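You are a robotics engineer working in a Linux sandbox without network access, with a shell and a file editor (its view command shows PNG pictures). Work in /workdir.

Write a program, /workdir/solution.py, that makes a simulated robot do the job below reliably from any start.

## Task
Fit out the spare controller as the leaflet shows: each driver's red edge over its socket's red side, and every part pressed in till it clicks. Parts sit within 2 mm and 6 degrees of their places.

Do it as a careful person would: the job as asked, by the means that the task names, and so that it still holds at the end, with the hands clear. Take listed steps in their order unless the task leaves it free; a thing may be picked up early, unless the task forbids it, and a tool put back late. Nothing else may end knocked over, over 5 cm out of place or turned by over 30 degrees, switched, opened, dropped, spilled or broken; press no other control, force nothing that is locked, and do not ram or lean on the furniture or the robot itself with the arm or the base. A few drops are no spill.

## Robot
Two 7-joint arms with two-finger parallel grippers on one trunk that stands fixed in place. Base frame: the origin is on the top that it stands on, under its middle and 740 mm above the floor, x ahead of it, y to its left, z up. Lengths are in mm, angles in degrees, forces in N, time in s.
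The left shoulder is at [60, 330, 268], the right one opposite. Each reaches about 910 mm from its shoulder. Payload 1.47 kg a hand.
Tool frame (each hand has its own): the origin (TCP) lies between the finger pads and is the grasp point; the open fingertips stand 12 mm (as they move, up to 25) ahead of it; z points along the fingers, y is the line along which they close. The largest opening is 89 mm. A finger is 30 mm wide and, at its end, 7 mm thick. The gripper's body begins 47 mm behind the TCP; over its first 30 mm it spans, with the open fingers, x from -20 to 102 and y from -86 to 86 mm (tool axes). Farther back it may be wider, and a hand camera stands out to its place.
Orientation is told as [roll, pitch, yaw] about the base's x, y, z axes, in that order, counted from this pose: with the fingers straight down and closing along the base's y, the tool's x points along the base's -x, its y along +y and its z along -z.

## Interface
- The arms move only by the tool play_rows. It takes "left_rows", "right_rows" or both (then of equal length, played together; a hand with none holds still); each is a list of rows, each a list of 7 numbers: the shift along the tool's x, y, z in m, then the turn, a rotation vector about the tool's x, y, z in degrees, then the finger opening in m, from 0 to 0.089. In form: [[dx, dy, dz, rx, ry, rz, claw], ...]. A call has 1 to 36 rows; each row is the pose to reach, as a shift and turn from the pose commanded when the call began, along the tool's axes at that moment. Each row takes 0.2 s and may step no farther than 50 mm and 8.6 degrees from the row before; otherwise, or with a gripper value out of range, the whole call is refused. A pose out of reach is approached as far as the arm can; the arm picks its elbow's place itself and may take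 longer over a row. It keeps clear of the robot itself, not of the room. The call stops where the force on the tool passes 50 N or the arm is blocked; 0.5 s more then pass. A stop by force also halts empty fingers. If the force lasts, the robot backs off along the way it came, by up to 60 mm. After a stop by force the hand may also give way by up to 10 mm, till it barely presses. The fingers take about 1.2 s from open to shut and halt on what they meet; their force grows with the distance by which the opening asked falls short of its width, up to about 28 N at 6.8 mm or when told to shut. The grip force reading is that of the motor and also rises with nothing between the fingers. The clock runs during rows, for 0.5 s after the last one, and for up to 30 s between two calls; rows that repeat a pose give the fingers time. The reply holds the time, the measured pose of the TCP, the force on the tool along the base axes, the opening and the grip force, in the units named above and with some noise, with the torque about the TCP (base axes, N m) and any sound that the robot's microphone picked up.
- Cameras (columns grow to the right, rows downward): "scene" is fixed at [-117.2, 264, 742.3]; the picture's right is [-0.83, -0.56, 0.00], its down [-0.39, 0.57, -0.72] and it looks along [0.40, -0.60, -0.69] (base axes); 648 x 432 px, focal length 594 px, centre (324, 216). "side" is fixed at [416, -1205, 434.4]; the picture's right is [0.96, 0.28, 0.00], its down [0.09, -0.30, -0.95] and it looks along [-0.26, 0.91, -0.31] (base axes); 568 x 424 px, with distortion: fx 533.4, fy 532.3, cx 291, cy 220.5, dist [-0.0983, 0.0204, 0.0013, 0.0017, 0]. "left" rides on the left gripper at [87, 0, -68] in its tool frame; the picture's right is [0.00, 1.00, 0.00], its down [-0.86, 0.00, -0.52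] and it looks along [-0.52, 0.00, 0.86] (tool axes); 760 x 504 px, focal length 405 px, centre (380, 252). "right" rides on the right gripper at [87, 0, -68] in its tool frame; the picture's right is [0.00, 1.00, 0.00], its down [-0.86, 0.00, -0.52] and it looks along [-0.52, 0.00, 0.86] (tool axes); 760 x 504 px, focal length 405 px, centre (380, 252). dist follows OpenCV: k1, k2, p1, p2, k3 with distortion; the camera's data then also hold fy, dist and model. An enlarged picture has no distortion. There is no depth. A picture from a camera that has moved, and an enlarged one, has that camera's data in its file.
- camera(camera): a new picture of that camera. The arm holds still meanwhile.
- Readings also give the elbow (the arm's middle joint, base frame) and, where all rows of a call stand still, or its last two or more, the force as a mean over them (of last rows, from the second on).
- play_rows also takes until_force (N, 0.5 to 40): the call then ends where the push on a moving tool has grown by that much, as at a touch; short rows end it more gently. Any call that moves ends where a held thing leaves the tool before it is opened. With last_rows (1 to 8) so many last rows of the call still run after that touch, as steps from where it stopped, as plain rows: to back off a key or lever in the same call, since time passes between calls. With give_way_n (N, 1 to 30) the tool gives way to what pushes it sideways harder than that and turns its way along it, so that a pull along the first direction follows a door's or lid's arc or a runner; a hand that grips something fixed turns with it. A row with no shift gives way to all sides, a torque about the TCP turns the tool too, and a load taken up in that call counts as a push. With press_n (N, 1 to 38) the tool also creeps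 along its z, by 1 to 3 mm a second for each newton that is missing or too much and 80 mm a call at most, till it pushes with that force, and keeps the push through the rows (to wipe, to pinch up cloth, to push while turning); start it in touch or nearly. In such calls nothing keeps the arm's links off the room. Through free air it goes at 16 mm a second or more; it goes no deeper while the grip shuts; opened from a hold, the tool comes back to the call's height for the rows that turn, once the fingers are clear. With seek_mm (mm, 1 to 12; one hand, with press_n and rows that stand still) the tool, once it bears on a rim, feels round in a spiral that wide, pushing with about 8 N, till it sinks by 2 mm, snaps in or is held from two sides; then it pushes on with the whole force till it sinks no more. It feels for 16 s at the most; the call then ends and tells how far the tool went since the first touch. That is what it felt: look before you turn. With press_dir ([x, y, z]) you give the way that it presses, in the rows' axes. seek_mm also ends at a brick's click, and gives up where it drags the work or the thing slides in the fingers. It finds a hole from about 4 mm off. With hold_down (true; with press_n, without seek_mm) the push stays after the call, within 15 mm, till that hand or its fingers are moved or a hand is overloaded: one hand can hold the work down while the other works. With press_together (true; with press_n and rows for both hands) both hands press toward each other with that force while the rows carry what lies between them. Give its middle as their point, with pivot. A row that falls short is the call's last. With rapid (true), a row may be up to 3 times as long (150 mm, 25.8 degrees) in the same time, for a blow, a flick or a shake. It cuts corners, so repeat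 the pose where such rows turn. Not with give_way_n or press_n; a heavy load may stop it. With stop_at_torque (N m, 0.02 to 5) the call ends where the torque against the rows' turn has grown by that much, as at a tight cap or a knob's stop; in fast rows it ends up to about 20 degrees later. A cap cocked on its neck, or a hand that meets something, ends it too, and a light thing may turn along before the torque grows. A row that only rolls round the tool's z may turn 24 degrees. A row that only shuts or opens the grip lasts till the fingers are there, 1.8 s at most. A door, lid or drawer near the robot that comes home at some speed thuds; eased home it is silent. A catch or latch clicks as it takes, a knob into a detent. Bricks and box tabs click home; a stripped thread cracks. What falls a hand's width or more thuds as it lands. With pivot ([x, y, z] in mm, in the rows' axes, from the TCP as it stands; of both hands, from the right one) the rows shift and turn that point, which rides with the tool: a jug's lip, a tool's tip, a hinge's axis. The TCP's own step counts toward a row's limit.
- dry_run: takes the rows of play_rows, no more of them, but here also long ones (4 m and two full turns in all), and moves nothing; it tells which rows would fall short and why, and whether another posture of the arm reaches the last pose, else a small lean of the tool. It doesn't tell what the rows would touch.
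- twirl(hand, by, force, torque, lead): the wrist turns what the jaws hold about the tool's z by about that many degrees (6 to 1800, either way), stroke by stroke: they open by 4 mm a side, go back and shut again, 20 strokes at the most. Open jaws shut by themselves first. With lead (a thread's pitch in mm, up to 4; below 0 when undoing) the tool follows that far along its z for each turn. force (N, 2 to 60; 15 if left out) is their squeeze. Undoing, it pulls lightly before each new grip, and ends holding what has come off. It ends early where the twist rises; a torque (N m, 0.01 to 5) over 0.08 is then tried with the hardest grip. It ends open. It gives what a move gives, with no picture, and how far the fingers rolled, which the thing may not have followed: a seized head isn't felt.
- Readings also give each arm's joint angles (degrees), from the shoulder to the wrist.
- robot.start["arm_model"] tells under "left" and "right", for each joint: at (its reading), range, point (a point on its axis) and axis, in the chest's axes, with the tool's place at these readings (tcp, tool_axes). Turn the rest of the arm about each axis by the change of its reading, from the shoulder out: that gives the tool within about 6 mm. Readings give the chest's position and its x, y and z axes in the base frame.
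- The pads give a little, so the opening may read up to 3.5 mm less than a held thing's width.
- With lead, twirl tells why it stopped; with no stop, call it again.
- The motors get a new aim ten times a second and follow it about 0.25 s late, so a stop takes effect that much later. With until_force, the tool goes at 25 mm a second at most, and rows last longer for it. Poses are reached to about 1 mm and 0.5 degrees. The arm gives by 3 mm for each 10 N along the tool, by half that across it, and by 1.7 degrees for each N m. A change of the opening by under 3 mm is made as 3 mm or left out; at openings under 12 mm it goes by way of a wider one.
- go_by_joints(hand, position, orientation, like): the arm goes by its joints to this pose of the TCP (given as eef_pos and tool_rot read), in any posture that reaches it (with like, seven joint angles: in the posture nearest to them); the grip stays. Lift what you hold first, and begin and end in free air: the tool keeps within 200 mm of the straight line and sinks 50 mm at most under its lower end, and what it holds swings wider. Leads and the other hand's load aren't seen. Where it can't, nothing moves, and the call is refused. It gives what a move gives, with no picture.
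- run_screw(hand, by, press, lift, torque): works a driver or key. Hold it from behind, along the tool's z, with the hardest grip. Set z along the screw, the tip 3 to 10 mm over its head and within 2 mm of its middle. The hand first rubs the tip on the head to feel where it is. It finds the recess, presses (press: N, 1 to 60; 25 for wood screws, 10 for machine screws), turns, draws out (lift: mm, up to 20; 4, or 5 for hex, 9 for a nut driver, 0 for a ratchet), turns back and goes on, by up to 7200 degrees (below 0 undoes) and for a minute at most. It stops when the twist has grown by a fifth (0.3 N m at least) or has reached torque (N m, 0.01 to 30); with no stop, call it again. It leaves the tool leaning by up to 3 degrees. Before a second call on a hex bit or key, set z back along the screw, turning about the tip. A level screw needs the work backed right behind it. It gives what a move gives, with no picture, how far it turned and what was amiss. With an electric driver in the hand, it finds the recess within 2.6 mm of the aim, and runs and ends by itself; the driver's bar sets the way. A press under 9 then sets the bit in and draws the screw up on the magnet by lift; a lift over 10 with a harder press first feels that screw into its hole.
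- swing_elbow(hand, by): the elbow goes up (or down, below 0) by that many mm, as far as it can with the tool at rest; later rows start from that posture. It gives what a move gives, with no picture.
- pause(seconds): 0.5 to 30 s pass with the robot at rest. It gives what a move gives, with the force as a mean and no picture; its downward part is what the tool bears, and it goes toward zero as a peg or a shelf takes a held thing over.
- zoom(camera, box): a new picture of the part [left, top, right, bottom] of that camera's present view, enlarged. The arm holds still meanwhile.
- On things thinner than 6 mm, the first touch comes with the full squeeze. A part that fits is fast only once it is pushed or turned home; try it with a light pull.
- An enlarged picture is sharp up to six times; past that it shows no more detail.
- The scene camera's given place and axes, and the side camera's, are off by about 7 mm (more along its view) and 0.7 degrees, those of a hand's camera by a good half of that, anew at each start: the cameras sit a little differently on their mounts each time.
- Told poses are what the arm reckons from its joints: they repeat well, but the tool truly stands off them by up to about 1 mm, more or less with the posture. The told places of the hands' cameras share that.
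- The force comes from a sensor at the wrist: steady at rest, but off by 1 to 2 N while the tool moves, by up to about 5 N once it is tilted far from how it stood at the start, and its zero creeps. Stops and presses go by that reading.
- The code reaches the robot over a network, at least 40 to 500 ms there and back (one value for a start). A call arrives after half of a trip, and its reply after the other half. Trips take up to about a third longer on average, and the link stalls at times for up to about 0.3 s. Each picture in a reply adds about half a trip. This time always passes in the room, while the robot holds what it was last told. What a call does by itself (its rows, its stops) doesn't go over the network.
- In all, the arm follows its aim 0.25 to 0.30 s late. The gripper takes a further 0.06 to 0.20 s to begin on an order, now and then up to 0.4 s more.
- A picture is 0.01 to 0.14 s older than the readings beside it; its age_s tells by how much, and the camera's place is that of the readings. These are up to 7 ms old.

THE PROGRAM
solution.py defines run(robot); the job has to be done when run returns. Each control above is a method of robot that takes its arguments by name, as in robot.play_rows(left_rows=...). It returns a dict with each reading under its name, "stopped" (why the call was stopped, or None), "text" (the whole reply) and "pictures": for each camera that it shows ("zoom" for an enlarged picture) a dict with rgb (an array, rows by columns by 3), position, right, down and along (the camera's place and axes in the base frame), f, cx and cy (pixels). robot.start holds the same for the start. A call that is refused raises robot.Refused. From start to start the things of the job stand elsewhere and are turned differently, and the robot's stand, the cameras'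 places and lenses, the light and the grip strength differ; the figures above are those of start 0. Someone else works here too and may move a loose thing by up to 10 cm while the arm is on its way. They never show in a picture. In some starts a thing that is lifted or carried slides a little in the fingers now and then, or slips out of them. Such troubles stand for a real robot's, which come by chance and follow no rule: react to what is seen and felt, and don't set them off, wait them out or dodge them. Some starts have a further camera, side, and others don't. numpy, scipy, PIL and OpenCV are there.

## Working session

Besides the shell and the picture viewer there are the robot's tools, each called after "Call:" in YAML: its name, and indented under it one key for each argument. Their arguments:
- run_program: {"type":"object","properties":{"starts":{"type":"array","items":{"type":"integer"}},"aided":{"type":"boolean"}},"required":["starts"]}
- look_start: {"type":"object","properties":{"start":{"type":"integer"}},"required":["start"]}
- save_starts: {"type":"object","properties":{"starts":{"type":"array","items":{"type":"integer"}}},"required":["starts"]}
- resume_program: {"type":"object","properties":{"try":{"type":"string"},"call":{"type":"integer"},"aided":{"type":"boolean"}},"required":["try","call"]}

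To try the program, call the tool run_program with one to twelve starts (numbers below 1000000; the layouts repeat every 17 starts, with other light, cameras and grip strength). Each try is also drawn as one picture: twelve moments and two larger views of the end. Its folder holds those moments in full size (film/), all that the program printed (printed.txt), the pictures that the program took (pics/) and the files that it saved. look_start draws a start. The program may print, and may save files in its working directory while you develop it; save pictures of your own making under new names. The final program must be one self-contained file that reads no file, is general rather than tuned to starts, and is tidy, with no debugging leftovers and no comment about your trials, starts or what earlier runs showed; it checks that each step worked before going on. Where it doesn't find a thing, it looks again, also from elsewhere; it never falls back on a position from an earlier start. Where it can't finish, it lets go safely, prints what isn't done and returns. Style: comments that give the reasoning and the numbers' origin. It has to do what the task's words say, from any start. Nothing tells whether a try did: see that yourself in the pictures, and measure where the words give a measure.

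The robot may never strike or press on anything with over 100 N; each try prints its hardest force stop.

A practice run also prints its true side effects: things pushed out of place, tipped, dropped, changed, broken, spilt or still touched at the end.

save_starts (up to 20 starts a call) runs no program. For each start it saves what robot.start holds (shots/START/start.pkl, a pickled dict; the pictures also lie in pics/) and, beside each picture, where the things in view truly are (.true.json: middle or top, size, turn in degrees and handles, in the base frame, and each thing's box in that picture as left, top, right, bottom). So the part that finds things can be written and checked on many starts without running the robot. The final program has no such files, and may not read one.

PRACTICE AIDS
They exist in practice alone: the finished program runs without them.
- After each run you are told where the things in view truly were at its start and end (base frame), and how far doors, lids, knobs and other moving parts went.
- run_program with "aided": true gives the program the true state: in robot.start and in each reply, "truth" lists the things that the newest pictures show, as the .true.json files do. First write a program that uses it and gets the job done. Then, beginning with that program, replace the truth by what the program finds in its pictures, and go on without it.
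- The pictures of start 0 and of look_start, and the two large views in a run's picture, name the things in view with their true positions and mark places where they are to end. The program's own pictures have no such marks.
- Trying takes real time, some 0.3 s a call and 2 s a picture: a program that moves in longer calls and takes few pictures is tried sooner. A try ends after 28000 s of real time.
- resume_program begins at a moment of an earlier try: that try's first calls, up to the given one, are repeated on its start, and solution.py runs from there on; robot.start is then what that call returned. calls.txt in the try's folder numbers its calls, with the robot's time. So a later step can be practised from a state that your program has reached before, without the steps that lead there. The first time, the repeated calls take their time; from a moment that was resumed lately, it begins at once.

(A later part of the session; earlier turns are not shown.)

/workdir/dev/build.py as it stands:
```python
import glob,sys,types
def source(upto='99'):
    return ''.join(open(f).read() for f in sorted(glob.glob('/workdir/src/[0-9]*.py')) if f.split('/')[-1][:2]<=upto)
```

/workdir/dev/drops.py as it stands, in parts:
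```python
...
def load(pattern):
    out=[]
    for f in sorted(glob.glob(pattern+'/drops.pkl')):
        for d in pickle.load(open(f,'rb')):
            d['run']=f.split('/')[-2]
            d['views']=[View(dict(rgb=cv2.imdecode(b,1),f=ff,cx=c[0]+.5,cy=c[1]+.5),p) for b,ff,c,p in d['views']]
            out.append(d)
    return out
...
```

```bash
cd /workdir && cat src/60_search.py src/62_fallen.py src/64_grips.py
```

```text
# ---------------------------------------------------------------- finding things

WORK_AREA = (20, -760), (540, -10)  # the table within the right arm's reach, as corners in x and y
# The first lookout shows nearly all of it; the others show its ends, and things from another side.
LOOKOUTS = [upright(*place) for place in ((385, -380, 265), (350, -540, 220), (350, -210, 220), (440, -380, 290))]
# Hue (degrees), saturation and greatest brightness of each paint, with the table balanced to a white of 1.
COLOURS = {"blue": ((200, 245), (0.45, 1), 9), "gold": ((31, 46), (0.6, 1), 9), "yellow": ((44, 62), (0.55, 1), 9),
           "orange": ((17, 31), (0.62, 1), 9), "red": ((-12, 12), (0.5, 1), 9), "green": ((115, 175), (0.25, 1), 0.75),
           "black": ((-180, 180), (0, 0.18), 0.38), "glare": ((-180, 180), (0, 0.18), 0.58)}
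ALIKE = {"black": ("finger", "hole", "grey"), "glare": ("black", "finger", "hole", "grey"), "yellow": ("gold", "brass"),
         "gold": ("orange", "yellow", "brass"), "orange": ("gold", "brass")}


def on_table(view, level):
    """Where each pixel's ray meets a level, and whether that is in the work area."""
    rows, columns = np.indices(view.rgb.shape[:2])
    points = view.on_level(np.dstack([columns, rows]), level)
    return points, np.all((points[..., :2] > WORK_AREA[0]) & (points[..., :2] < WORK_AREA[1]), axis=-1)


def table_colour(view):
    colours = view.smooth[on_table(view, 0)[1]]
    return np.median(colours[colours.sum(1) > 0.6 * np.median(colours.sum(1))], axis=0)


def explained(view, known, paints):
    """Where the known things show one of these paints, give or take a mm."""
    mask = np.zeros(view.rgb.shape[:2], np.uint8)
    boxes = [(corners, paint) for shape, place in known for corners, paint in zip(apply(place, shape.box_corners), shape.paints)]
    for corners, paint in sorted(boxes, key=lambda box: box[0][:, 2].max()):  # higher ones hide lower ones
        outline = cv2.convexHull(np.clip(view.project(corners), -9999, 9999).astype(np.int32))
        cv2.fillConvexPoly(mask, outline, int(paint in paints))
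        if paint in paints:
            cv2.polylines(mask, [outline], True, 1, int(min(3 + 2 * view.scale(corners).min(), 30)))
    return mask


def patches(view, white, paint, level, least, known=()):
    """Patches of a paint of at least so many mm2, largest first, each as the corners of its outline on a level.

    `white` is the table's colour; what the `known` things show of that paint is left out."""
    points, mask = on_table(view, level)
    across = np.median(view.scale(points))
    colours = (cv2.GaussianBlur(view.smooth, (0, 0), 0.3 + 0.15 * across) / white).astype(np.float32)
    hue, saturation, value = cv2.split(cv2.cvtColor(colours, cv2.COLOR_RGB2HSV))
    hues, (palest, fullest), brightest = COLOURS[paint]
    mask &= np.abs(wrap(hue - np.mean(hues))) <= np.ptp(hues) / 2
    mask = (mask & (saturation >= palest) & (saturation <= fullest) & (value < brightest)).astype(np.uint8)
    mask &= ~explained(view, known, [paint, *ALIKE.get(paint, ())])
    if paint in RELAY.shades:  # gaps and shadows are as dark, but narrow
        mask = cv2.morphologyEx(mask, cv2.MORPH_OPEN, np.ones((int(max(3, 2.5 * across)),) * 2))
    gaps = np.ones((int(max(4, 2.2 * across)),) * 2)  # as wide as those between a heat sink's fins
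    count, labels = cv2.connectedComponents(cv2.morphologyEx(mask, cv2.MORPH_CLOSE, gaps))
    areas = np.bincount(labels.ravel(), view.scale(points).ravel() ** -2.0, count)
    order = sorted(np.flatnonzero(areas[1:] > least) + 1, key=lambda label: -areas[label])
    return [cv2.convexHull(points[labels == label][:, :2].astype(np.float32))[:, 0] for label in order]


def rectangle(outline, size):
    """The rectangle round an outline that is most like `size` (x, y), even with a corner hidden: middle, yaw, misfit."""
    fits = []
    for yaw in range(-90, 90):
        axes = turn(z=yaw)[:2, :2]
        low, high = (outline @ axes).min(0), (outline @ axes).max(0)
        fits.append((axes @ (low + high) / 2, yaw, np.abs(high - low - size).sum()))
    return min(fits, key=lambda fit: fit[2])


def covers(shape, place, points, margin):
    """Whether any of the points lies within so many mm of a thing's outline on the table."""
    local = apply(inverse(place), points)[..., :2]
    return np.any(np.all((local > shape.corners[0, :2] - margin) & (local < shape.corners[-1, :2] + margin), axis=-1))


def board_guesses(view, white):
    """The circuit board is the largest green patch, 114 by 150 mm; its middle is 28 mm behind the sockets."""
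    for outline in patches(view, white, "green", BOARD_LEVEL - 8.5, 3000)[:1]:
        middle, yaw, _ = rectangle(outline, (114, 150))
        yield [pose([*middle, BOARD_LEVEL], turn(z=yaw + end + off)) @ pose([28, 0, 0])
               for end in (0, 180) for off in (-3, -1.5, 0, 1.5, 3)]


def part_guesses(view, white, kind):
    """For each patch that could be such a part, the poses in which it might stand there."""
    if kind is BRIDGE:
        # The fan may split its orange top in two.
        for pair in itertools.combinations_with_replacement(patches(view, white, "orange", kind.level + 24.8, 600), 2):
            middle, yaw, misfit = rectangle(np.vstack(pair), (42, 184))
            if misfit < 35:
                yield [pose([*middle, kind.level], turn(z=yaw + off)) for off in (-3, -1.5, 0, 1.5, 3)]
        return
    rise = 0.6 * kind.top
    for shade in kind.shades:
        for outline in patches(view, white, shade, kind.level + rise, 150 if kind is RELAY else 25):
            middle, sides, _ = cv2.minAreaRect(outline)
            if max(sides) < (70 if kind is RELAY else 45) and min(sides) > (10 if kind is RELAY else 2):
                yield [pose([*middle, kind.level], turn(z=yaw)) for yaw in np.arange(-90, kind.period - 90, 10)]


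def find_held(view, shape, expected, fingers, radius):
    """Pose and support of a part between flat pads, where it can only slide along x and z and turn about y.

    A heat sink fits nearly as well one fin further on, so each half mm is tried, and the nearer of equals wins."""
    axes = fingers[1][:3, :3]

    def best(guesses, tilt):
        places = [refine([view], shape, guess, [1.5, 0.05, 1.5, 0.1, tilt, 0.1], axes, [fingers], (0.6, 0.4, 0.3))
                  for guess in guesses]
        return max(((place, support([view], shape, place, [fingers]) - 0.01 * gap(place, expected)[0])
                    for place in places), key=lambda fit: fit[1])

    return best([shifted(expected, axes[:, 0] * x) for x in np.arange(-radius, radius + 0.1, 0.5)], 0.5)


# ---------------------------------------------------------------- a fallen part, lying any way up

QUARTER_TURNS = Rotation.create_group("O").as_matrix()  # the 24 ways to lay a box square
FAN = np.array([turn(z=angle)[:2, 0] for angle in range(0, 360, 15)])


def stray_spots(view, white, kind, known):
    """The middles of the patches of a part's paint and size that the known things don't explain."""
    least = {BRIDGE: 300, RELAY: 120}.get(kind, 20)
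    outlines = [outline for shade in kind.shades for outline in patches(view, white, shade, 12, least, known)]
    if kind is BRIDGE and outlines:
        outlines = [np.vstack(outlines), *outlines]  # the fan may split it
    boxes = [cv2.minAreaRect(outline) for outline in outlines]
    return [np.array([*middle, 12]) for middle, sides, _ in boxes
            if max(sides) < np.ptp(kind.shape.corners, axis=0).max() + 45 and middle[0] < 440]  # beyond are the leaflet's pictures


def fit_outlines(views, outlines, level, corners):
    """Poses in which some corners cast the outlines that the views show on a level, best first.

    Outlines are compared by how far they reach in each of 24 directions; a few misfits hardly count."""
    reaches = [(outline @ FAN.T).max(0) for outline in outlines]
    own_middle = (corners.min(0) + corners.max(0)) / 2
    rays = [np.r_[reach @ FAN * 2 / len(FAN), level] - view.eye for view, reach in zip(views, reaches)]
    across = [np.eye(3) - np.outer(ray, ray) / (ray @ ray) for ray in rays]
    middle = np.linalg.solve(sum(across), sum(a @ view.eye for a, view in zip(across, views)))

    def errors(rotations, at):
        points = (corners - own_middle) @ np.swapaxes(rotations, -1, -2) + at
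        cast = [view.eye + (points - view.eye) * (level - view.eye[2]) / (points[..., 2:] - view.eye[2]) for view in views]
        return np.concatenate([(c[..., :2] @ FAN.T).max(-2) - reach for c, reach in zip(cast, reaches)], axis=-1)

    tries = Rotation.random(3000, random_state=0).as_matrix()
    fits = []
    for start in tries[np.argsort(np.abs(errors(tries, middle)).sum(1))[:24]]:
        fit = least_squares(lambda six: errors(turn(*six[3:]) @ start, middle + six[:3]), np.zeros(6), loss="cauchy",
                            f_scale=0.7, x_scale=[1, 1, 1, 5, 5, 5], max_nfev=30)
        fits.append((fit.cost, pose(middle + fit.x[:3], turn(*fit.x[3:]) @ start) @ pose(-own_middle)))
    return [place for _, place in sorted(fits, key=lambda fit: fit[0])]


def seen_well(views, shape, place, around):
    """Mean support, each view allowed its own small error in the camera's place."""
    return np.mean([support([view], shape, refine([view], shape, place, [0.5] * 3 + [0.3] * 3, around=around,
                                                  steps=(0.8, 0.4)), around) for view in views])


def brass_seen(views, white, shape, place):
    """From -1 to 1: whether the views show brass where a part so placed would show its brass legs."""
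    legs = shape.box_corners[shape.paints == "brass"]
    if len(legs) == 0:
        return 0.0
    points = apply(place, (legs + legs.mean(1, keepdims=True)).reshape(-1, 3) / 2)
    votes = []
    for view in views:
        pixels = view.project(points)
        first = shape.cast(place, view.eye, view.rays(pixels))[1]
        red, green, blue = (view.colours(pixels) / white).T
        votes.append((shape.paints[first] == "brass") * np.where((blue < 0.6 * red) & (green > 0.5 * red), 1, -1))
    return np.mean(votes)


def find_lying(views, white, kind, spot, known):
    """Pose and support of a part near `spot`: its colour gives the rough pose, its edges the fine one."""
    shape, size = kind.shape, np.ptp(kind.shape.corners, axis=0).max()
    corners = shape.box_corners[shape.paints == kind.paint].reshape(-1, 3)
    guesses = []
    for shade in kind.shades:
        found = [[outline for outline in patches(view, white, shade, spot[2], 12, known)
                  if np.linalg.norm(outline - spot[:2], axis=1).min() < 0.6 * size + 8] for view in views]
        seeing = [(view, np.vstack(some) if kind is BRIDGE else some[0]) for view, some in zip(views, found) if some]
        for guess in fit_outlines(*zip(*seeing), spot[2], corners) if len(seeing) > 1 else []:
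            if all(gap(guess, other)[1] > 12 or gap(guess, other)[0] > 4 for other in guesses):
                guesses.append(guess)
    spread = np.array([3, 3, 3, 12, 12, 12])

    def beyond_edges(place):
        """Legs have few edges, but they alone tell a block's ends apart; and nothing reaches into the table."""
        return 0.2 * brass_seen(views, white, shape, place) - (apply(place, shape.box_corners)[..., 2].min() < -3)

    # Outlines leave open which side is which, so the best fit is tried in every square turn; if poor, also shaken.
    middle, chance = pose((corners.min(0) + corners.max(0)) / 2), np.random.default_rng(0)
    fits = [(-1.0, None, 0.0)]
    for shake in (0, 0.5, 0.8, 0.8, None) if guesses else ():
        places = [refine(views, shape, guess, spread, steps=(2.5, 1.8, 1.3, 0.9)) for guess in guesses]
        for place in sorted(places, key=lambda place: -support(views, shape, place) - beyond_edges(place))[:4]:
            place = refine(views, shape, place, spread, around=known, steps=(1.2, 0.8, 0.6, 0.5))
            score = seen_well(views, shape, place, known)
            fits.append((score + beyond_edges(place), place, score))
        _, best, score = max(fits, key=lambda fit: fit[0])
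        if shake is None or (shake and not 0.25 < score < 0.65):
            break
        guesses = [best @ middle @ nudge(chance.normal(0, spread) * shake) @ pose(rotation=quarter) @ inverse(middle)
                   for quarter in QUARTER_TURNS]
    return max(fits, key=lambda fit: fit[0])[1:]


# ---------------------------------------------------------------- grips for a fallen part
# A fallen part is fetched from above and laid near the table's right end, its head toward that end. From there
# the hand comes in nearly level, with its camera up, takes the head and turns it to the top.

WORKPLACE = turn(z=-10)  # x is the line along which the fingers close there, y the way they point
SIDE_LEAN = 70.0  # the wrist, 42 mm in radius, still clears the table
MOST_TURN = 95.0  # after a greater turn the camera would come down to the table
SIDEWAYS = [-50, -20, 0, 110, 0, 90, 0]  # joint angles from which the wrist can lean that far


class Relief:
    """The heights of the known things on a 1 mm grid, each grown by 1 mm."""

    ORIGIN = np.array([-200, -1100])

    def __init__(self, things):
        heights = np.zeros((1000, 1400), np.float32)
        boxes = [corners for shape, place in things for corners in apply(place, shape.box_corners)]
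        for corners in sorted(boxes, key=lambda corners: corners[:, 2].max()):
            outline = cv2.convexHull(np.round(corners[:, :2] - self.ORIGIN)[:, ::-1].astype(np.int32))
            cv2.fillConvexPoly(heights, outline, float(corners[:, 2].max()))
        self.heights = cv2.dilate(heights, np.ones((3, 3)))
        self.distances = cv2.distanceTransform((heights <= 0).astype(np.uint8), cv2.DIST_L2, 5)

    def cells(self, points):
        return tuple(np.clip(np.round(points[:, :2] - self.ORIGIN), 0, np.array(self.heights.shape) - 1).astype(int).T)

    def room(self, points):
        """How far the points can sink before one of them meets a thing; the table doesn't count."""
        heights = self.heights[self.cells(points)]
        return (points[:, 2] - heights)[heights > 0].min(initial=np.inf)

    def apart(self, points):
        """How far the points are from the nearest thing, seen from above."""
        return self.distances[self.cells(points)].min()


def pinched(points, tool):
    """Those of the points that lie between the pads, in the tool frame."""
    local = apply(inverse(tool), points)
    return local[(np.abs(local[:, 0]) < 14.5) & (local[:, 2] < 24)]


def squared(shape, held):
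    """A part's pose in the tool frame once flat pads have turned its nearest axis into their closing line."""
    axis = held[:3, np.abs(held[1, :3]).argmax()]
    middle = apply(held, shape.middle)
    return pose(middle, turn(*np.degrees(np.cross(axis, [0, np.sign(axis[1]), 0])))) @ pose(-middle) @ held


def grip_from_above(shape, place, relief, axes, along, play):
    """The deepest grip with the tool's axes so, `along` mm off the middle and `play` mm free beside each pad.

    Tells the tool's pose, the opening, and how far the pads reach over the part's sides."""
    points = apply(place, shape.points)
    tips = pose(apply(place, shape.middle) + along * np.cross(axes[:, 1], [0, 0, -1]), axes)
    local = apply(inverse(tips), points)
    across = local[np.abs(local[:, 0]) < 18, 1]
    if len(across) == 0 or np.ptp(across) > 65:
        return None, 0.0, 0.0
    opening = np.ptp(across) + 2 * play
    tool = tips @ pose([0, (across.min() + across.max()) / 2, -fingertips(opening)])
    hand = apply(tool, hand_points(opening))
    # No lower than the part itself: what it lies on need not be known.
    tool = shifted(tool, [0, 0, 0.8 - min(relief.room(hand), hand[:, 2].min() - points[:, 2].min(), 10)])
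    inside = pinched(points, tool)
    if len(inside) < 8:
        return None, 0.0, 0.0
    sides = inside[inside[:, 1] > inside[:, 1].max() - 1.5], inside[inside[:, 1] < inside[:, 1].min() + 1.5]
    return tool, opening, min(fingertips(opening) - side[:, 2].min() for side in sides)


def grips_from_above(shape, place, relief):
    """Tool poses and openings that pinch a part however it lies, best first: one for each closing axis and lean."""
    grips = []
    for axis, end, lean in itertools.product(range(3), (0, 180), (0, -15, 15, -30, 30)):
        if abs(place[2, axis]) > 0.75:
            continue
        yaw = np.degrees(np.arctan2(-place[0, axis], place[1, axis])) + end
        tries = []
        for skew, along, play in itertools.product((0, -15, 15, -35, 35), (0, -6, 6, -11, 11), (6, 2.5)):
            axes = turn(z=yaw + skew) @ TOOL_DOWN @ turn(y=lean)
            tool, opening, bite = grip_from_above(shape, place, relief, axes, along, play)
            if bite > 2:
                # Each flaw costs about as much as the bite that makes up for it; legs make a poor hold.
                flaws = (abs(skew) / 10 + abs(along) / 8 + abs(lean) / 20 + (play < 6) + 2.5 * (axis == 2)
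                         + 3 * (over_leaflet(tool) > tool[2, 3]))
                tries.append((min(bite, 5) - flaws, tool, opening))
        grips += sorted(tries, key=lambda grip: -grip[0])[:1]
    return [grip[1:] for grip in sorted(grips, key=lambda grip: -grip[0])]


def grip_from_side(kind, place):
    """Tool pose and width for a grip from the table's end, on a part that lies at the workplace."""
    upside_down = place[2, 2] < -0.7
    closing = place[:3, 1 if upside_down or abs(place[2, 1]) < abs(place[2, 0]) else 0]
    frame = pose([*apply(place, kind.shape.middle)[:2], 0], turn(z=wrap(np.degrees(np.arctan2(*closing[1::-1])), 180)))
    own = kind.shape.points
    points = apply(inverse(frame) @ place, own)
    if kind is BRIDGE and upside_down:  # only a leg can be taken along the bridge's length
        leg = (own[:, 2] < 20) & (points[:, 0] < -50)
        own, points = own[leg], points[leg]
    middle = (points.min(0) + points.max(0)) / 2
    # The fingers' low corner goes just over the table, or as high as centres the pads on a tall part.
    height = max(points[:, 2].min() + 0.8, middle[2] - 14)
    if upside_down:
        depth = middle[1] + 4
    else:  # the tips' edge stops where the usual grip would, short of the rim and the legs
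        rim = points[(own[:, 2] <= kind.bite) & (points[:, 2] < height + 30)]
        depth = (rim[:, 1] - (rim[:, 2] - height) / np.tan(np.radians(SIDE_LEAN))).min()
    corner = frame @ upright(middle[0], depth, height, 270) @ pose(rotation=turn(y=SIDE_LEAN))
    tool = corner @ pose([15, 0, -fingertips(20)])
    width = np.ptp(pinched(apply(frame, points), tool)[:, 1])
    return corner @ pose([15, 0, -fingertips(width)]), width


def resting(shape, rotation):
    """The pose of a shape, turned so, that touches the table with its middle over the origin."""
    place = pose(rotation=rotation) @ pose(-shape.middle)
    return shifted(place, [0, 0, -apply(place, shape.box_corners)[..., 2].min()])


def square_rests(kind, place, board):
    """Rotations in which a part may be laid down with the same side up, facing as its next step needs; nearest first."""
    up = place[2, :3]
    axis = np.abs(up).argmax()
    if axis == 2 and up[2] > 0:
        rests = [turn(z=yaw_of(board) + end) for end in range(0, 360, kind.period)]
    else:
        rests = [WORKPLACE @ quarter for quarter in QUARTER_TURNS if quarter[2, axis] * up[axis] > 0.3
                 and (abs(quarter[0, 1]) if axis == 2 else -quarter[1, 2]) > 0.5]
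    return sorted(rests, key=lambda rest: gap(pose(rotation=rest), place)[1])
```

```bash
cd /workdir && cat src/10_geometry.py src/25_models.py; cat dev/trace.py dev/sab.py /tmp/only.py dev/sum.py dev/lg.sh
```

```text
import itertools

import cv2
import numpy as np
from scipy.optimize import least_squares
from scipy.spatial.transform import Rotation

# ---------------------------------------------------------------- geometry
# Poses are 4 x 4 matrices in the base frame; lengths are mm, angles degrees.

TOOL_DOWN = np.diag([-1.0, 1.0, -1.0])  # the tool's axes at roll = pitch = yaw = 0


def pose(position=(0, 0, 0), rotation=np.eye(3)):
    matrix = np.eye(4)
    matrix[:3, :3], matrix[:3, 3] = rotation, position
    return matrix


def turn(x=0.0, y=0.0, z=0.0):
    """Rotation matrix of a rotation vector."""
    return Rotation.from_rotvec([x, y, z], degrees=True).as_matrix()


def turn_of(rotation):
    return Rotation.from_matrix(rotation[:3, :3]).as_rotvec(degrees=True)


def nudge(six):
    """Pose of a shift and a rotation vector."""
    return pose(six[:3], turn(*six[3:6]))


def inverse(matrix):
    return pose(-matrix[:3, :3].T @ matrix[:3, 3], matrix[:3, :3].T)


def apply(matrix, points):
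    return np.asarray(points, float) @ matrix[:3, :3].T + matrix[:3, 3]


def shifted(matrix, by):
    return pose(matrix[:3, 3] + by, matrix[:3, :3])


def tool_pose(position, rpy):
    return pose(position, Rotation.from_euler("xyz", rpy, degrees=True).as_matrix() @ TOOL_DOWN)


def tool_rpy(matrix):
    return Rotation.from_matrix(matrix[:3, :3] @ TOOL_DOWN).as_euler("xyz", degrees=True)


def yaw_of(matrix):
    """Heading of a pose's y axis, counted from the base's y."""
    return np.degrees(np.arctan2(-matrix[0, 1], matrix[1, 1]))


def wrap(angle, period=360.0):
    return (angle + period / 2) % period - period / 2


def gap(a, b):
    """Distance and angle between two poses."""
    return np.linalg.norm(a[:3, 3] - b[:3, 3]), np.linalg.norm(turn_of(a[:3, :3].T @ b[:3, :3]))


SOCKET_PITCH = 29.0
PIN_ROWS, PIN_PITCH = 6.35, 2.4
BOARD_LEVEL = 20.0  # the sockets' tops above the table


def board_boxes():
    """Origin: the top of the middle driver socket; y runs toward socket X, the red sides' way."""
    pcb = -8.45
    boxes = [box("green", 114, 150, (pcb - 0.01, pcb), (-28, 0))]
    for y in np.arange(-2, 3) * SOCKET_PITCH:
        boxes.append(box("black", 24.9, 6.1, (pcb, 0), (0, y)))
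        for side, paint in ((1, "red"), (-1, "black")):
            boxes.append(box(paint, 24.9, 6.65, (pcb, 0), (0, y + side * PIN_ROWS)))
            boxes += [opening(1.53, 1.82, 0, (x, y + side * PIN_ROWS)) for x in (np.arange(8) - 3.5) * PIN_PITCH]
    for y in (62, 24, -14):
        boxes.append(box("black", 9.1, 23, (pcb, 0.5), (-56, y)))
        boxes += [opening(2.1, 6.3, 0.5, (-56, y + side * 4.65)) for side in (-1, 1)]
    boxes.append(box("cream", 19.1, 24.1, (pcb, 0.5), (-56, -54)))
    for side in (-1, 1):
        boxes.append(opening(7.5, 2.1, 0.5, (-56, -54 + side * 6)))
        boxes.append(box("grey", 29, 13.1, (-14, 0.5), (0, side * 86)))
        boxes.append(opening(21.6, 5.6, 0.5, (0, side * 86)))
    return boxes


def tray_boxes():
    """What else of the controller stands in a finger's way, in the board's frame; good to 2 mm."""
    boxes = [box("grey", 122, 196, (-20, -14), (-28, 0)), box("black", 13, 13, (-8.45, -7), (-34, 0))]
    for side in (-1, 1):
        boxes += [box("grey", 3, 196, (-14, -6), (-28 + side * 61, 0)), box("grey", 16, 18, (-20, -15), (-71, side * 106))]
    return boxes + [box("steel", 6.5, 6.5, (-8.45, -1), (21, y)) for y in np.arange(-2, 3) * SOCKET_PITCH]


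def pedestal_boxes():
    """The piece of the stand that bears one fuse or the relay, in that part's frame."""
    return [box("stand", 48, 46, (-12.7, -8.7)), box("stand", 14, 25, (-8.7, 0))]


# A loose part's origin is the middle of the face it sits on when home; its axes are then the board's.

def driver_boxes(paint):
    boxes = [box("white", 20.4, 13, (2.5, 4.05), (0, -1.35)), box("red", 20.4, 2.7, (2.5, 4.05), (0, 6.5)),
             box(paint, 14.9, 9.9, (4.05, 6.0))]
    boxes += [box(paint, 1.04, 9.9, (6.0, 16.85), (x, 0)) for x in np.linspace(-6.93, 6.93, 6)]
    for side, header in ((1, "red"), (-1, "black")):
        boxes.append(box(header, 20.1, 2.94, (0, 2.5), (0, side * PIN_ROWS)))
        boxes += [box("brass", 0.68, 0.68, (-6.05, 0), (x, side * PIN_ROWS)) for x in (np.arange(8) - 3.5) * PIN_PITCH]
    return boxes


def fuse_boxes(paint):
    boxes = [box(paint, 4.24, 18.66, (0, 10.65), radius=0.5), box(paint, 5.38, 19.24, (10.65, 12.45), radius=0.3)]
    return boxes + [box("steel", 0.8, 5.2, (-6.5, 0), (0, side * 4.65)) for side in (-1, 1)]


def relay_boxes():
    boxes = [box("black", 15.73, 21.76, (0.15, 24.9), radius=0.85)]
    return boxes + [box("brass", 6.3, 0.8, (-7.3, 0.15), (0, side * 6)) for side in (-1, 1)]


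def bridge_boxes():
    boxes = [box("orange", 42, 184, (22, 24.8)), box("black", 40, 40, (24.8, 36.75))]
    for side in (-1, 1):
        boxes += [box("orange", 27.8, 6.8, (0, 22), (0, side * 86)), box("orange", 19.8, 4.8, (-7, 0), (0, side * 86))]
    return boxes


import traceback as _tb
_shots=[]
def _fmt(a):
    if isinstance(a,Part): return a.name
    if isinstance(a,Kind): return a.name
    if isinstance(a,np.ndarray) and a.shape==(4,4): return f'{a[:3,3]}{turn_of(a)}'
    if isinstance(a,(View,Shape,list)): return type(a).__name__
    if isinstance(a,float): return f'{a:.2f}'
    return str(a)
def _wrap(cls,name,after=None):
    f=getattr(cls,name)
    def g(self,*a,**k):
        log('>>',name,*map(_fmt,a))
        try: r=f(self,*a,**k)
        except Trouble as e:
            log('<< TROUBLE',name,e); raise
        log('<<',name,_fmt(r),after(self,*a) if after else '')
        return r
    setattr(cls,name,g)
_locate=locate
def locate(view,shape,guesses,radius,*a,**k):
    t=_time.process_time(); p,s=_locate(view,shape,guesses,radius,*a,**k)
    log(f'   locate pic{_spy.npic} n={len(shape.low)} g={len(guesses)} r={radius} -> {_fmt(p)} s={s:.2f} d={p[:3,3]-guesses[0][:3,3]} cpu={_time.process_time()-t:.1f}')
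    _shots.append((_spy.npic,view.f,view.centre,view.place,view.size,shape.low,shape.high,shape.paints,shape.radii,p,s))
    return p,s
_find_lying=find_lying
def find_lying(views,white,kind,spot,known):
    t=_time.process_time(); p,s=_find_lying(views,white,kind,spot,known)
    log(f'   lying pic{_spy.npic} -> {_fmt(p)} tilt={np.degrees(np.arccos(np.clip(p[2,2],-1,1))) if p is not None else -1:.0f} s={s:.2f} cpu={_time.process_time()-t:.1f}')
    if p is not None:
        for v in views: _shots.append((v.n,v.f,v.centre,v.place,v.size,kind.shape.low,kind.shape.high,kind.shape.paints,kind.shape.radii,p,s))
    _lying.append(([(v.n,v.f,v.centre,v.place) for v in views],white,kind.name,spot,[(k.low,k.high,k.paints,k.radii,q) for k,q in known]))
    return p,s
_lying=[]
_zoom0=Hand.zoom
def _zoom1(h,*a):
    v=_zoom0(h,*a); v.n=_spy.npic; return v
Hand.zoom=_zoom1
_off=lambda j,p,*a:'off '+_fmt(j.offset(p))
for _n in [n for n in vars(Job) if not n.startswith('_') and n not in ('goal','things','offset','carry_to','identify','search','sight_board','run','scenery','on_table','note_upright','berths','attempt','in_holes','back_off','look_out','find','bring_up','make_way')]:
    _wrap(Job,_n,_off if _n in ('measure','feel','enter') else (lambda j,p,*a:'held '+_fmt(j.held)) if _n=='take' else (lambda j,p,*a:_fmt(p.place)) if _n=='examine' else None)
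_wrap(Hand,'calibrate',lambda h:_fmt(h.lens_on_tool))
_states={}
_init=Job.__init__
def _snap(job,n):
    h=job.hand
    _states[n]=_pickle.dumps(dict(job={k:v for k,v in vars(job).items() if k not in('hand','parts','carried')},carried=job.parts.index(job.carried) if getattr(job,'carried',None) else None,hand={k:v for k,v in vars(h).items() if k not in('robot','lens')},
        lens=(h.lens.f,h.lens.centre,h.lens.size),parts=[{k:v for k,v in vars(p).items() if k not in('kind','shape')} for p in job.parts]))
def _init2(job,robot):
    if 'STATE' in globals():
        st=_pickle.loads(STATE); job.parts=[Part(*s) for s in LEAFLET]; vars(job).update(st['job'])
        for p,d in zip(job.parts,st['parts']): vars(p).update(d)
        job.carried=None if st['carried'] is None else job.parts[st['carried']]
        h=job.hand=Hand.__new__(Hand); vars(h).update(st['hand']); h.robot=robot
        h.lens=View.__new__(View); h.lens.f,h.lens.centre,h.lens.size=st['lens']
    else: _init(job,robot)
    robot.hook=lambda n:_snap(job,n)
Job.__init__=_init2
_run=run
def run(robot):
    global _spy
    _spy=Spy(robot)
    try: globals().get('experiment',_run)(_spy)
    except Exception:
        log(_tb.format_exc()); print(_tb.format_exc()[-300:])
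    _pickle.dump(_states,open('states.pkl','wb'))
    _pickle.dump(_shots,open('fits.pkl','wb')); _pickle.dump(_lying,open('lying.pkl','wb'))
# deliberate drops on the way to the board: DROP = {part index: count}; ONLY = parts to fit
_ins=Job.insert
def _insert(j,part):
    i=j.parts.index(part); h=j.hand
    if DROP.get(i,0)>0:
        DROP[i]-=1
        rng=np.random.default_rng(int(abs(h.robot.start['pictures']['scene']['position'][0])*100)+i)
        target=j.goal(part)@pose([0,0,part.kind.legs+12])@inverse(j.held); level=h.safe_level(h.aim)
        a,b=raised(h.aim,level),raised(target,level)
        h.move(a,stride=20)
        n=int(max(gap(a,b)[0]/20,gap(a,b)[1]/7))+1; k=rng.integers(max(1,n//4),n+1)
        rows=h.rows([between(a,b,min(s/n,1)) for s in range(1,k+3)])
        for r in rows[max(k-2,0):]: r[6]=(h.holding+5)/1000
        log('SABOTAGE',part.name)
        h.read(h.robot.play_rows(right_rows=rows)); h.aim=h.pose
        h.move(h.aim)
    return _ins(j,part)
Job.insert=_insert
_fit=Job.fit
def _fit2(j,part):
    if j.parts.index(part) in ONLY: return _fit(j,part)
    raise StopIteration
def experiment(robot):
    j=Job(robot)
    for i in ONLY:
        part=j.parts[i]
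        for _ in range(4):
            if j.attempt(part.name,j.fit,part): break
            for way_out in (j.regain,j.abandon,j.abandon):
                if j.attempt(part.name,way_out): break
    j.hand.retire(); print([p.name[:11] for p in j.parts if p.home])
ONLY=[8,9]; DROP={8:2,9:1}
"""python3 dev/sum.py runs/018_* : one line per part"""
import sys,re
for run in sys.argv[1:]:
    L=open(run+'/log.txt').read().split('\n'); print('==',run.split('/')[-1],[l for l in open(run+'/printed.txt').read().split('\n') if l][-1:][0][:90] if open(run+'/printed.txt').read().strip() else '')
    cur=[];F=0;n='';last=None
    for l in L:
        m=re.match(r'#(\d+) ',l)
        if m: n=m[1]
        m=re.search(r' F=\[[^,]*,[^,]*, ([^\]]*)\]',l)
        if m: F=float(m[1])
        if l.startswith('>> fit'):
            name=l[7:].replace(' driver in socket','').replace(' fuse in the','').replace(' holder','').replace(' in its socket','').replace('fan ','').replace(' in its posts','')
            if name!=last: cur.append('|'+name+'#'+n)
            last=name
        elif l.startswith('>> survey'): cur.append('S')
        elif l.startswith('>> put_down'): cur.append('down')
        elif l.startswith(('>> fetch','>> turn_up','>> hunt','>> abandon')): cur.append(l.split()[1].upper()+'#'+n)
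        elif l.startswith('   lying'): cur.append('L('+re.search(r'tilt=(\S+)',l)[1]+'°,'+re.search(r's=(\S+)',l)[1]+')')
        elif l.startswith('SABOTAGE'): cur.append('DROP')
        elif 'go_by_joints' in l and int(n)>3: cur.append('J')
        elif l.startswith('<< enter'): cur.append(('e' if 'True' in l else 'MISS')+re.search(r'off \[\s*\S+\s+\S+\s+([^\]\s]+)',l)[1][:4])
        elif l.startswith('<< standing'): cur.append('s'+l.split()[2][:4])
        elif l.startswith('>> press'): cur.append('P')
        elif l.startswith(('<< TROUBLE fit','<< TROUBLE insert','<< TROUBLE regain')): cur.append('!['+l[11:]+' #'+n+']')
        elif 'Error' in l: cur.append(l)
        m=re.search(r'heard: ([^\']*)',l)
        if m: cur.append(f'{m[1].replace("snap","*")}{F:.0f}')
    print(' '.join(cur))
# sh dev/lg.sh log.txt FROM TO [width]: compact log between two call numbers
awk -v a=$2 -v b=$3 '/^#[0-9]+ /{n=substr($1,2)+0} n>=a&&n<=b' $1 | sed -E "s/ T=\[[^]]*\]//; s/ g=[-0-9.]*//; s/ t=[0-9.]*//; s/ stop=None//; s/\{'right_rows': '([0-9]+)x\.\.\[[^]]*\]'/{\1/; s/\[?\"right joints allow[^\"]*\",? ?\]?//; s/play_rows //; s/right hand would fall short: //; s/every row is in reach/ok/; s/ +/ /g; s/\(right hand\): the force on the tool changed by as much as was asked; the commanded.*/TOUCH/; s/go_by_joints \{[^}]*\}/JOINTS/" | cut -c1-${4:-170}
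```

```bash
cd /workdir && python3 dev/sum.py runs/029_* && ls runs/029_start7 runs/029_start7/film && grep -n "hunt\|examine\|TROUBLE" runs/029_start7/log.txt | cut -c1-170 | head -50
```

```text
== 029_start11 ['fan bridge ']
|relay# S DROP ![fit it slipped out of the fingers #36] L(91°,0.73) FETCH#48 J J J J down J J J J J L(72°,0.31) HUNT#108 L(89°,0.73) FETCH#122 J J down J J J J J L(89°,0.65) FETCH#180 J J J J down L(88°,0.71) TURN_UP#209 J J down DROP thud, thud-0 thud, thud-0 ![fit it slipped out of the fingers #238] L(-1°,0.00) HUNT#250 L(38°,0.37) L(-1°,0.00) L(-1°,0.00) L(12°,0.14) L(59°,0.25) L(31°,0.24) J J J J J ![fit it is out of reach #358] L(-1°,0.00) HUNT#370 L(89°,0.26) L(115°,0.14) L(31°,0.13) L(-1°,0.00) L(20°,0.13) L(10°,0.01) L(112°,0.15) ![fit it is not found #456] |bridge#458 ![fit it is no longer where it was seen #462] S HUNT#491 L(91°,0.19) L(89°,0.19) L(89°,0.61) FETCH#529 down J J J J J L(90°,0.62) FETCH#583 J J J J down L(90°,0.61) TURN_UP#611 J J down DROP ![fit it slipped out of the fingers #638] L(0°,0.76) s0.75 e0.58 s1.01 P *30 s-0.0
== 029_start4 ['fan bridge ']
|relay# S DROP ![fit it slipped out of the fingers #36] L(13°,0.42) HUNT#48 L(90°,0.75) FETCH#62 ![fit the fingers met something on their way down #67] L(90°,0.73) FETCH#79 ![fit the fingers met something on their way down #85] L(90°,0.73) FETCH#97 ![fit the fingers met something on their way down #103] |bridge#105 ![fit it is no longer where it was seen #109] S DROP ![fit it slipped out of the fingers #135] L(0°,0.70) s0.85 e0.58 s1.23 P *29 s0.21
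== 029_start7 ['fan bridge ']
|relay# S DROP ![fit it slipped out of the fingers #36] L(-1°,0.00) HUNT#48 L(90°,0.75) FETCH#62 down L(90°,0.72) TURN_UP#85 J J down DROP ![fit it slipped out of the fingers #114] L(-1°,0.00) HUNT#126 L(63°,0.23) L(86°,0.70) FETCH#150 J J ![fit the fingers did not close on it #160] L(-1°,0.00) HUNT#172 L(134°,0.21) L(12°,0.44) J J J J J J J J ![fit it is out of reach #256] |bridge#258 DROP ![fit it slipped out of the fingers #269] L(41°,0.15) HUNT#281 L(140°,0.16) L(175°,0.18) L(2°,0.22) L(1°,0.67) s0.70 e0.4 s1.06 P *33 s-0.0
runs/029_start7:
calls.txt
film
film.png
fits.pkl
log.txt
lying.pkl
pics
printed.txt
solution.py
states.pkl

runs/029_start7/film:
00_0s.png
01_32s.png
02_53s.png
03_83s.png
04_113s.png
05_148s.png
06_190s.png
07_238s.png
08_298s.png
09_395s.png
10_490s.png
11_606s.png
64:<< TROUBLE fit it slipped out of the fingers
70:>> examine relay in its socket [ 279.1 -449.9   99. ]
82:<< examine None None
83:>> hunt relay in its socket
88:>> examine relay in its socket [ 387.99 -416.54   12.  ]
100:<< examine None [ 399.72 -406.44   11.08][-53.54 -90.18  89.56]
101:<< hunt None 
127:>> examine relay in its socket [ 292.87 -590.13   11.03]
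139:<< examine None [ 294.25 -582.37    9.32][ -11.89 -122.11  122.48]
191:<< TROUBLE fit it slipped out of the fingers
197:>> examine relay in its socket [ 257.4 -483.8  101.4]
209:<< examine None None
210:>> hunt relay in its socket
215:>> examine relay in its socket [ 254.98 -536.18   12.  ]
227:<< examine None None
228:>> examine relay in its socket [ 257.83 -537.94   12.  ]
240:<< examine None [ 262.15 -541.96   10.33][-23.43 -85.72 -40.59]
241:<< hunt None 
260:<< TROUBLE take the fingers did not close on it
261:<< TROUBLE fetch the fingers did not close on it
262:<< TROUBLE fit the fingers did not close on it
268:>> examine relay in its socket [ 255.5  -536.23   10.87]
280:<< examine None None
281:>> hunt relay in its socket
286:>> examine relay in its socket [ 269.53 -595.89   12.  ]
298:<< examine None None
299:>> examine relay in its socket [ 274.17 -596.99   12.  ]
311:<< examine None None
312:>> examine relay in its socket [ 39.53 -37.71  12.  ]
373:<< TROUBLE examine it is out of reach
374:<< TROUBLE hunt it is out of reach
375:<< TROUBLE fit it is out of reach
400:<< TROUBLE fit it slipped out of the fingers
406:>> examine fan bridge in its posts [ 277.3 -306.   113.4]
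418:<< examine None None
419:>> hunt fan bridge in its posts
424:>> examine fan bridge in its posts [ 287.89 -306.18   12.  ]
436:<< examine None None
437:>> examine fan bridge in its posts [ 287.89 -306.18   12.  ]
449:<< examine None None
454:>> examine fan bridge in its posts [ 287.45 -331.21   12.  ]
466:<< examine None None
467:>> examine fan bridge in its posts [ 287.45 -331.21   12.  ]
479:<< examine None [ 307.87 -313.65   22.65][0.   0.   1.23]
480:<< hunt None 
```

```bash
cd /workdir && cat dev/relook.py dev/show.py; grep -n "lying pic" runs/029_start7/log.txt | cut -c1-150; sh dev/lg.sh runs/029_start7/log.txt 150 162 200
```

```text
"""python3 dev/relook.py RUN [i..]: rerun logged find_lying calls, draw"""
import sys,time; sys.path.insert(0,'/workdir/dev')
from show import *
KINDS={k.name:k for k,_,_ in LEAFLET}
def calls(run):
    out=[]
    for vs,white,name,spot,known in pickle.load(open(run+'/lying.pkl','rb')):
        out.append((lambda vs=vs:[View(dict(rgb=picture(run,n)[...,::-1],f=f,cx=c[0]+.5,cy=c[1]+.5),p) for n,f,c,p in vs],white,KINDS[name],spot,[(Shape(list(zip(a,b,c,d))),q) for a,b,c,d,q in known]))
    return out
if __name__=='__main__':
    C=calls(sys.argv[1]); ims=[]
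    for i in map(int,sys.argv[2:]):
        vs,white,kind,spot,known=C[i]; vs=vs(); p,s=find_lying(vs,white,kind,spot,known)
        print(i,kind.name,None if p is None else (apply(p,kind.shape.middle),round(np.degrees(np.arccos(p[2,2])))),round(s,2))
        for v in vs:
            im=v.rgb[...,::-1].copy() if p is None else draw(v,kind.shape,p,known)
            for o in patches(v,white,kind.paint,spot[2],12,known): cv2.polylines(im,[v.project(np.c_[o,np.full(len(o),spot[2])]).astype(np.int32)],True,(0,255,255),1)
            ims.append(im)
    sheet(ims,'/tmp/s.png',3,0.55)
"""python3 dev/show.py RUN cols scale pic [pic...] : pictures with the logged fits drawn in (pic<0: bare)"""
import sys,pickle,glob; sys.path.insert(0,'/workdir/dev')
from build import source
exec(source())
np.set_printoptions(precision=2,suppress=True,linewidth=170)
def fits(run):
    out={}
    for n,f,c,place,size,lo,hi,pa,ra,p,s in pickle.load(open(run+'/fits.pkl','rb')):
        out.setdefault(n,[]).append((f,c,place,list(zip(lo,hi,pa,ra)),p,s))
    return out
def picture(run,n):
    calls=[int(l.split()[0][1:]) for l in open(run+'/log.txt') if l.startswith('#') and l.split()[1] in ('zoom','camera')]
    files=sorted((f for f in glob.glob(run+'/pics/*.png') if not f.split('/')[-1].startswith('000')),key=lambda f:int(f.split('/')[-1].split('_')[0]))
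    return cv2.imread(files[calls.index(n)])
def view_of(run,n,F):
    f,c,place=F[n][0][:3]; return View(dict(rgb=picture(run,n)[...,::-1],f=f,cx=c[0]+.5,cy=c[1]+.5),place)
def draw(view,shape,place,around=(),img=None):
    im=view.rgb[...,::-1].copy() if img is None else img
    e=Edges(view,shape,place,around)
    if not len(e.index): return im
    o,w=e.match(view,0.3); t=e.normals[:,::-1]*[1,-1]*e.reach[:,None]*0.6
    for p,d,ww in zip(e.pixels,t,w):
        cv2.line(im,tuple(np.round((p-d)*16).astype(int)),tuple(np.round((p+d)*16).astype(int)),(0,255,0) if ww>0.2 else (255,0,255),1,cv2.LINE_AA,4)
    return im
def sheet(ims,out,cols=2,sc=1):
    ims=[cv2.resize(i,(int(760*sc),int(504*sc)),interpolation=cv2.INTER_AREA) for i in ims]
    while len(ims)%cols: ims.append(ims[0]*0)
    cv2.imwrite(out,np.vstack([np.hstack(ims[i:i+cols]) for i in range(0,len(ims),cols)]))
if __name__=='__main__':
    run=sys.argv[1]; F=fits(run); ims=[]
    for n in map(int,sys.argv[4:]):
        im=picture(run,abs(n))
        if n in F:
            v=view_of(run,n,F)
            for f,c,place,b,p,s in F[n][:1]: im=draw(v,Shape(b),p,img=im)
        cv2.putText(im,str(abs(n)),(5,22),0,.8,(0,255,255),2); ims.append(im)
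    sheet(ims,'/tmp/s.png',int(sys.argv[2]),float(sys.argv[3]))
81:   lying pic48 -> None tilt=-1 s=0.00 cpu=0.4
99:   lying pic62 -> [ 399.72 -406.44   11.08][-53.54 -90.18  89.56] tilt=90 s=0.75 cpu=4.2
138:   lying pic85 -> [ 294.25 -582.37    9.32][ -11.89 -122.11  122.48] tilt=90 s=0.72 cpu=4.3
208:   lying pic126 -> None tilt=-1 s=0.00 cpu=0.4
226:   lying pic140 -> [ 243.96 -525.23    5.59][ 72.06 -37.13 125.98] tilt=63 s=0.23 cpu=3.9
239:   lying pic150 -> [ 262.15 -541.96   10.33][-23.43 -85.72 -40.59] tilt=86 s=0.70 cpu=3.7
279:   lying pic172 -> None tilt=-1 s=0.00 cpu=0.4
297:   lying pic186 -> [ 262.58 -606.27   23.64][-72.5  118.86  37.26] tilt=134 s=0.21 cpu=6.6
310:   lying pic196 -> [ 258.8  -592.51   -9.29][ 14.43  -5.75 148.49] tilt=12 s=0.44 cpu=7.8
417:   lying pic281 -> [ 313.36 -312.56   31.37][  63.38    2.38 -167.6 ] tilt=41 s=0.15 cpu=4.8
435:   lying pic295 -> [ 316.49 -313.84   48.37][168.84   2.01 -61.5 ] tilt=140 s=0.16 cpu=4.8
448:   lying pic305 -> [ 300.91 -316.04   48.89][-175.18    0.31   -2.64] tilt=175 s=0.18 cpu=4.7
465:   lying pic319 -> [ 304.44 -315.37   28.97][ 2.44  0.24 91.29] tilt=2 s=0.22 cpu=4.6
478:   lying pic329 -> [ 307.87 -313.65   22.65][   2.03   -0.18 -178.76] tilt=1 s=0.67 cpu=4.8
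#150 zoom right
 lying pic150 -> [ 262.15 -541.96 10.33][-23.43 -85.72 -40.59] tilt=86 s=0.70 cpu=3.7
<< examine None [ 262.15 -541.96 10.33][-23.43 -85.72 -40.59]
<< hunt None 
>> handy relay in its socket
<< handy False 
>> turnable relay in its socket
<< turnable False 
>> fetch relay in its socket
>> face_end [ 255.5 -536.23 10.87]
#151 {10} p=[259.8, -331.1, 330.9] r=[0.0, -0.1, 133.8] F=[0.2, -0.3, -0.3] w=80.0 q=[13, -56, -7, 142, -6, 95, 55] 
#152 JOINTS p=[259.5, -329.7, 330.4] r=[-0.1, -0.1, -179.8] F=[0.4, -0.2, -0.2] w=80.0 q=[0, -56, 0, 142, 0, 94, 0] []
#153 JOINTS p=[255.4, -535.9, 200.0] r=[0.0, 0.1, -99.8] F=[0.5, -0.2, -0.2] w=80.0 q=[24, -70, -53, 149, -49, 90, -80] []
<< face_end None 
#154 dry {6} -> 'row 6 (row 6: joint 2, 7 at its end (1 is at the shoulder); short by 20.0 mm and 66.0 degrees; another posture of the arm reaches the last pose)'
#155 dry {6} -> 'ok'
#156 {19} p=[268.2, -549.0, 79.0] r=[0.2, -15.1, 138.4] F=[0.4, 0.0, -0.2] w=80.0 q=[32, -24, -78, 147, -28, 58, 19] 
#157 {1} p=[268.3, -548.8, 79.0] r=[0.2, -15.0, 138.5] F=[0.5, 0.1, -0.1] w=35.9 q=[32, -24, -78, 147, -28, 58, 19] 
>> take relay in its socket [ 262.15 -541.96 10.33][-23.43 -85.72 -40.59] [ 268.47 -547.63 33.56][-162.24 61.21 21.36] (3, np.float64(35.323423304627966))
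#158 {22, 'until_force': 3} p=[268.3, -548.2, 46.1] r=[0.2, -15.1, 138.5] F=[0.3, -0.1, -0.3] w=35.9 q=[44, -20, -92, 148, -27, 50, 17] 
#159 {9, 'until_force': 3} p=[268.7, -548.2, 32.6] r=[0.1, -15.1, 138.5] F=[0.4, -0.2, 0.1] w=35.9 q=[51, -20, -100, 149, -29, 48, 18] 
#160 {1} p=[268.8, -548.3, 32.7] r=[0.2, -15.1, 138.5] F=[0.3, 0.0, 0.0] w=0.0 q=[51, -20, -100, 149, -29, 48, 18] 
<< TROUBLE take the fingers did not close on it
<< TROUBLE fetch the fingers did not close on it
<< TROUBLE fit the fingers did not close on it
>> regain
#161 {1} p=[268.8, -548.3, 32.6] r=[0.2, -15.1, 138.5] F=[0.3, -0.1, -0.1] w=3.9 q=[51, -20, -100, 149, -29, 48, 18] 
#162 {5} p=[268.6, -548.2, 57.5] r=[0.2, -15.0, 138.5] F=[0.3, 0.0, -0.4] w=3.9 q=[39, -20, -86, 148, -27, 52, 17] 
<< regain None 
>> fit relay in its socket
>> examine relay in its socket [ 255.5 -536.23 10.87]
```

```bash
cd /workdir && python3 - <<'E'
import pickle
L=pickle.load(open('runs/029_start7/lying.pkl','rb'))
for i,l in enumerate(L): print(i,[v[0] for v in l[0]],l[2],l[3].round())
E
python3 dev/relook.py runs/029_start7 4 7 8
```

```text
0 [42, 45, 48] relay [ 279. -450.   12.]
1 [56, 59, 62] relay [ 388. -417.   12.]
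2 [79, 82, 85] relay [ 293. -590.   12.]
3 [120, 123, 126] relay [ 257. -484.   12.]
4 [134, 137, 140] relay [ 255. -536.   12.]
5 [144, 147, 150] relay [ 258. -538.   12.]
6 [166, 169, 172] relay [ 255. -536.   12.]
7 [180, 183, 186] relay [ 270. -596.   12.]
8 [190, 193, 196] relay [ 274. -597.   12.]
9 [275, 278, 281] fan bridge [ 277. -306.   22.]
10 [289, 292, 295] fan bridge [ 288. -306.   22.]
11 [299, 302, 305] fan bridge [ 288. -306.   22.]
12 [313, 316, 319] fan bridge [ 287. -331.   22.]
13 [323, 326, 329] fan bridge [ 287. -331.   22.]
4 relay (array([ 249.5 , -530.78,    9.59]), 63) 0.23
7 relay (array([ 264.76, -600.28,   17.58]), 134) 0.21
8 relay (array([ 260.2 , -593.57,   -0.67]), 12) 0.44
```

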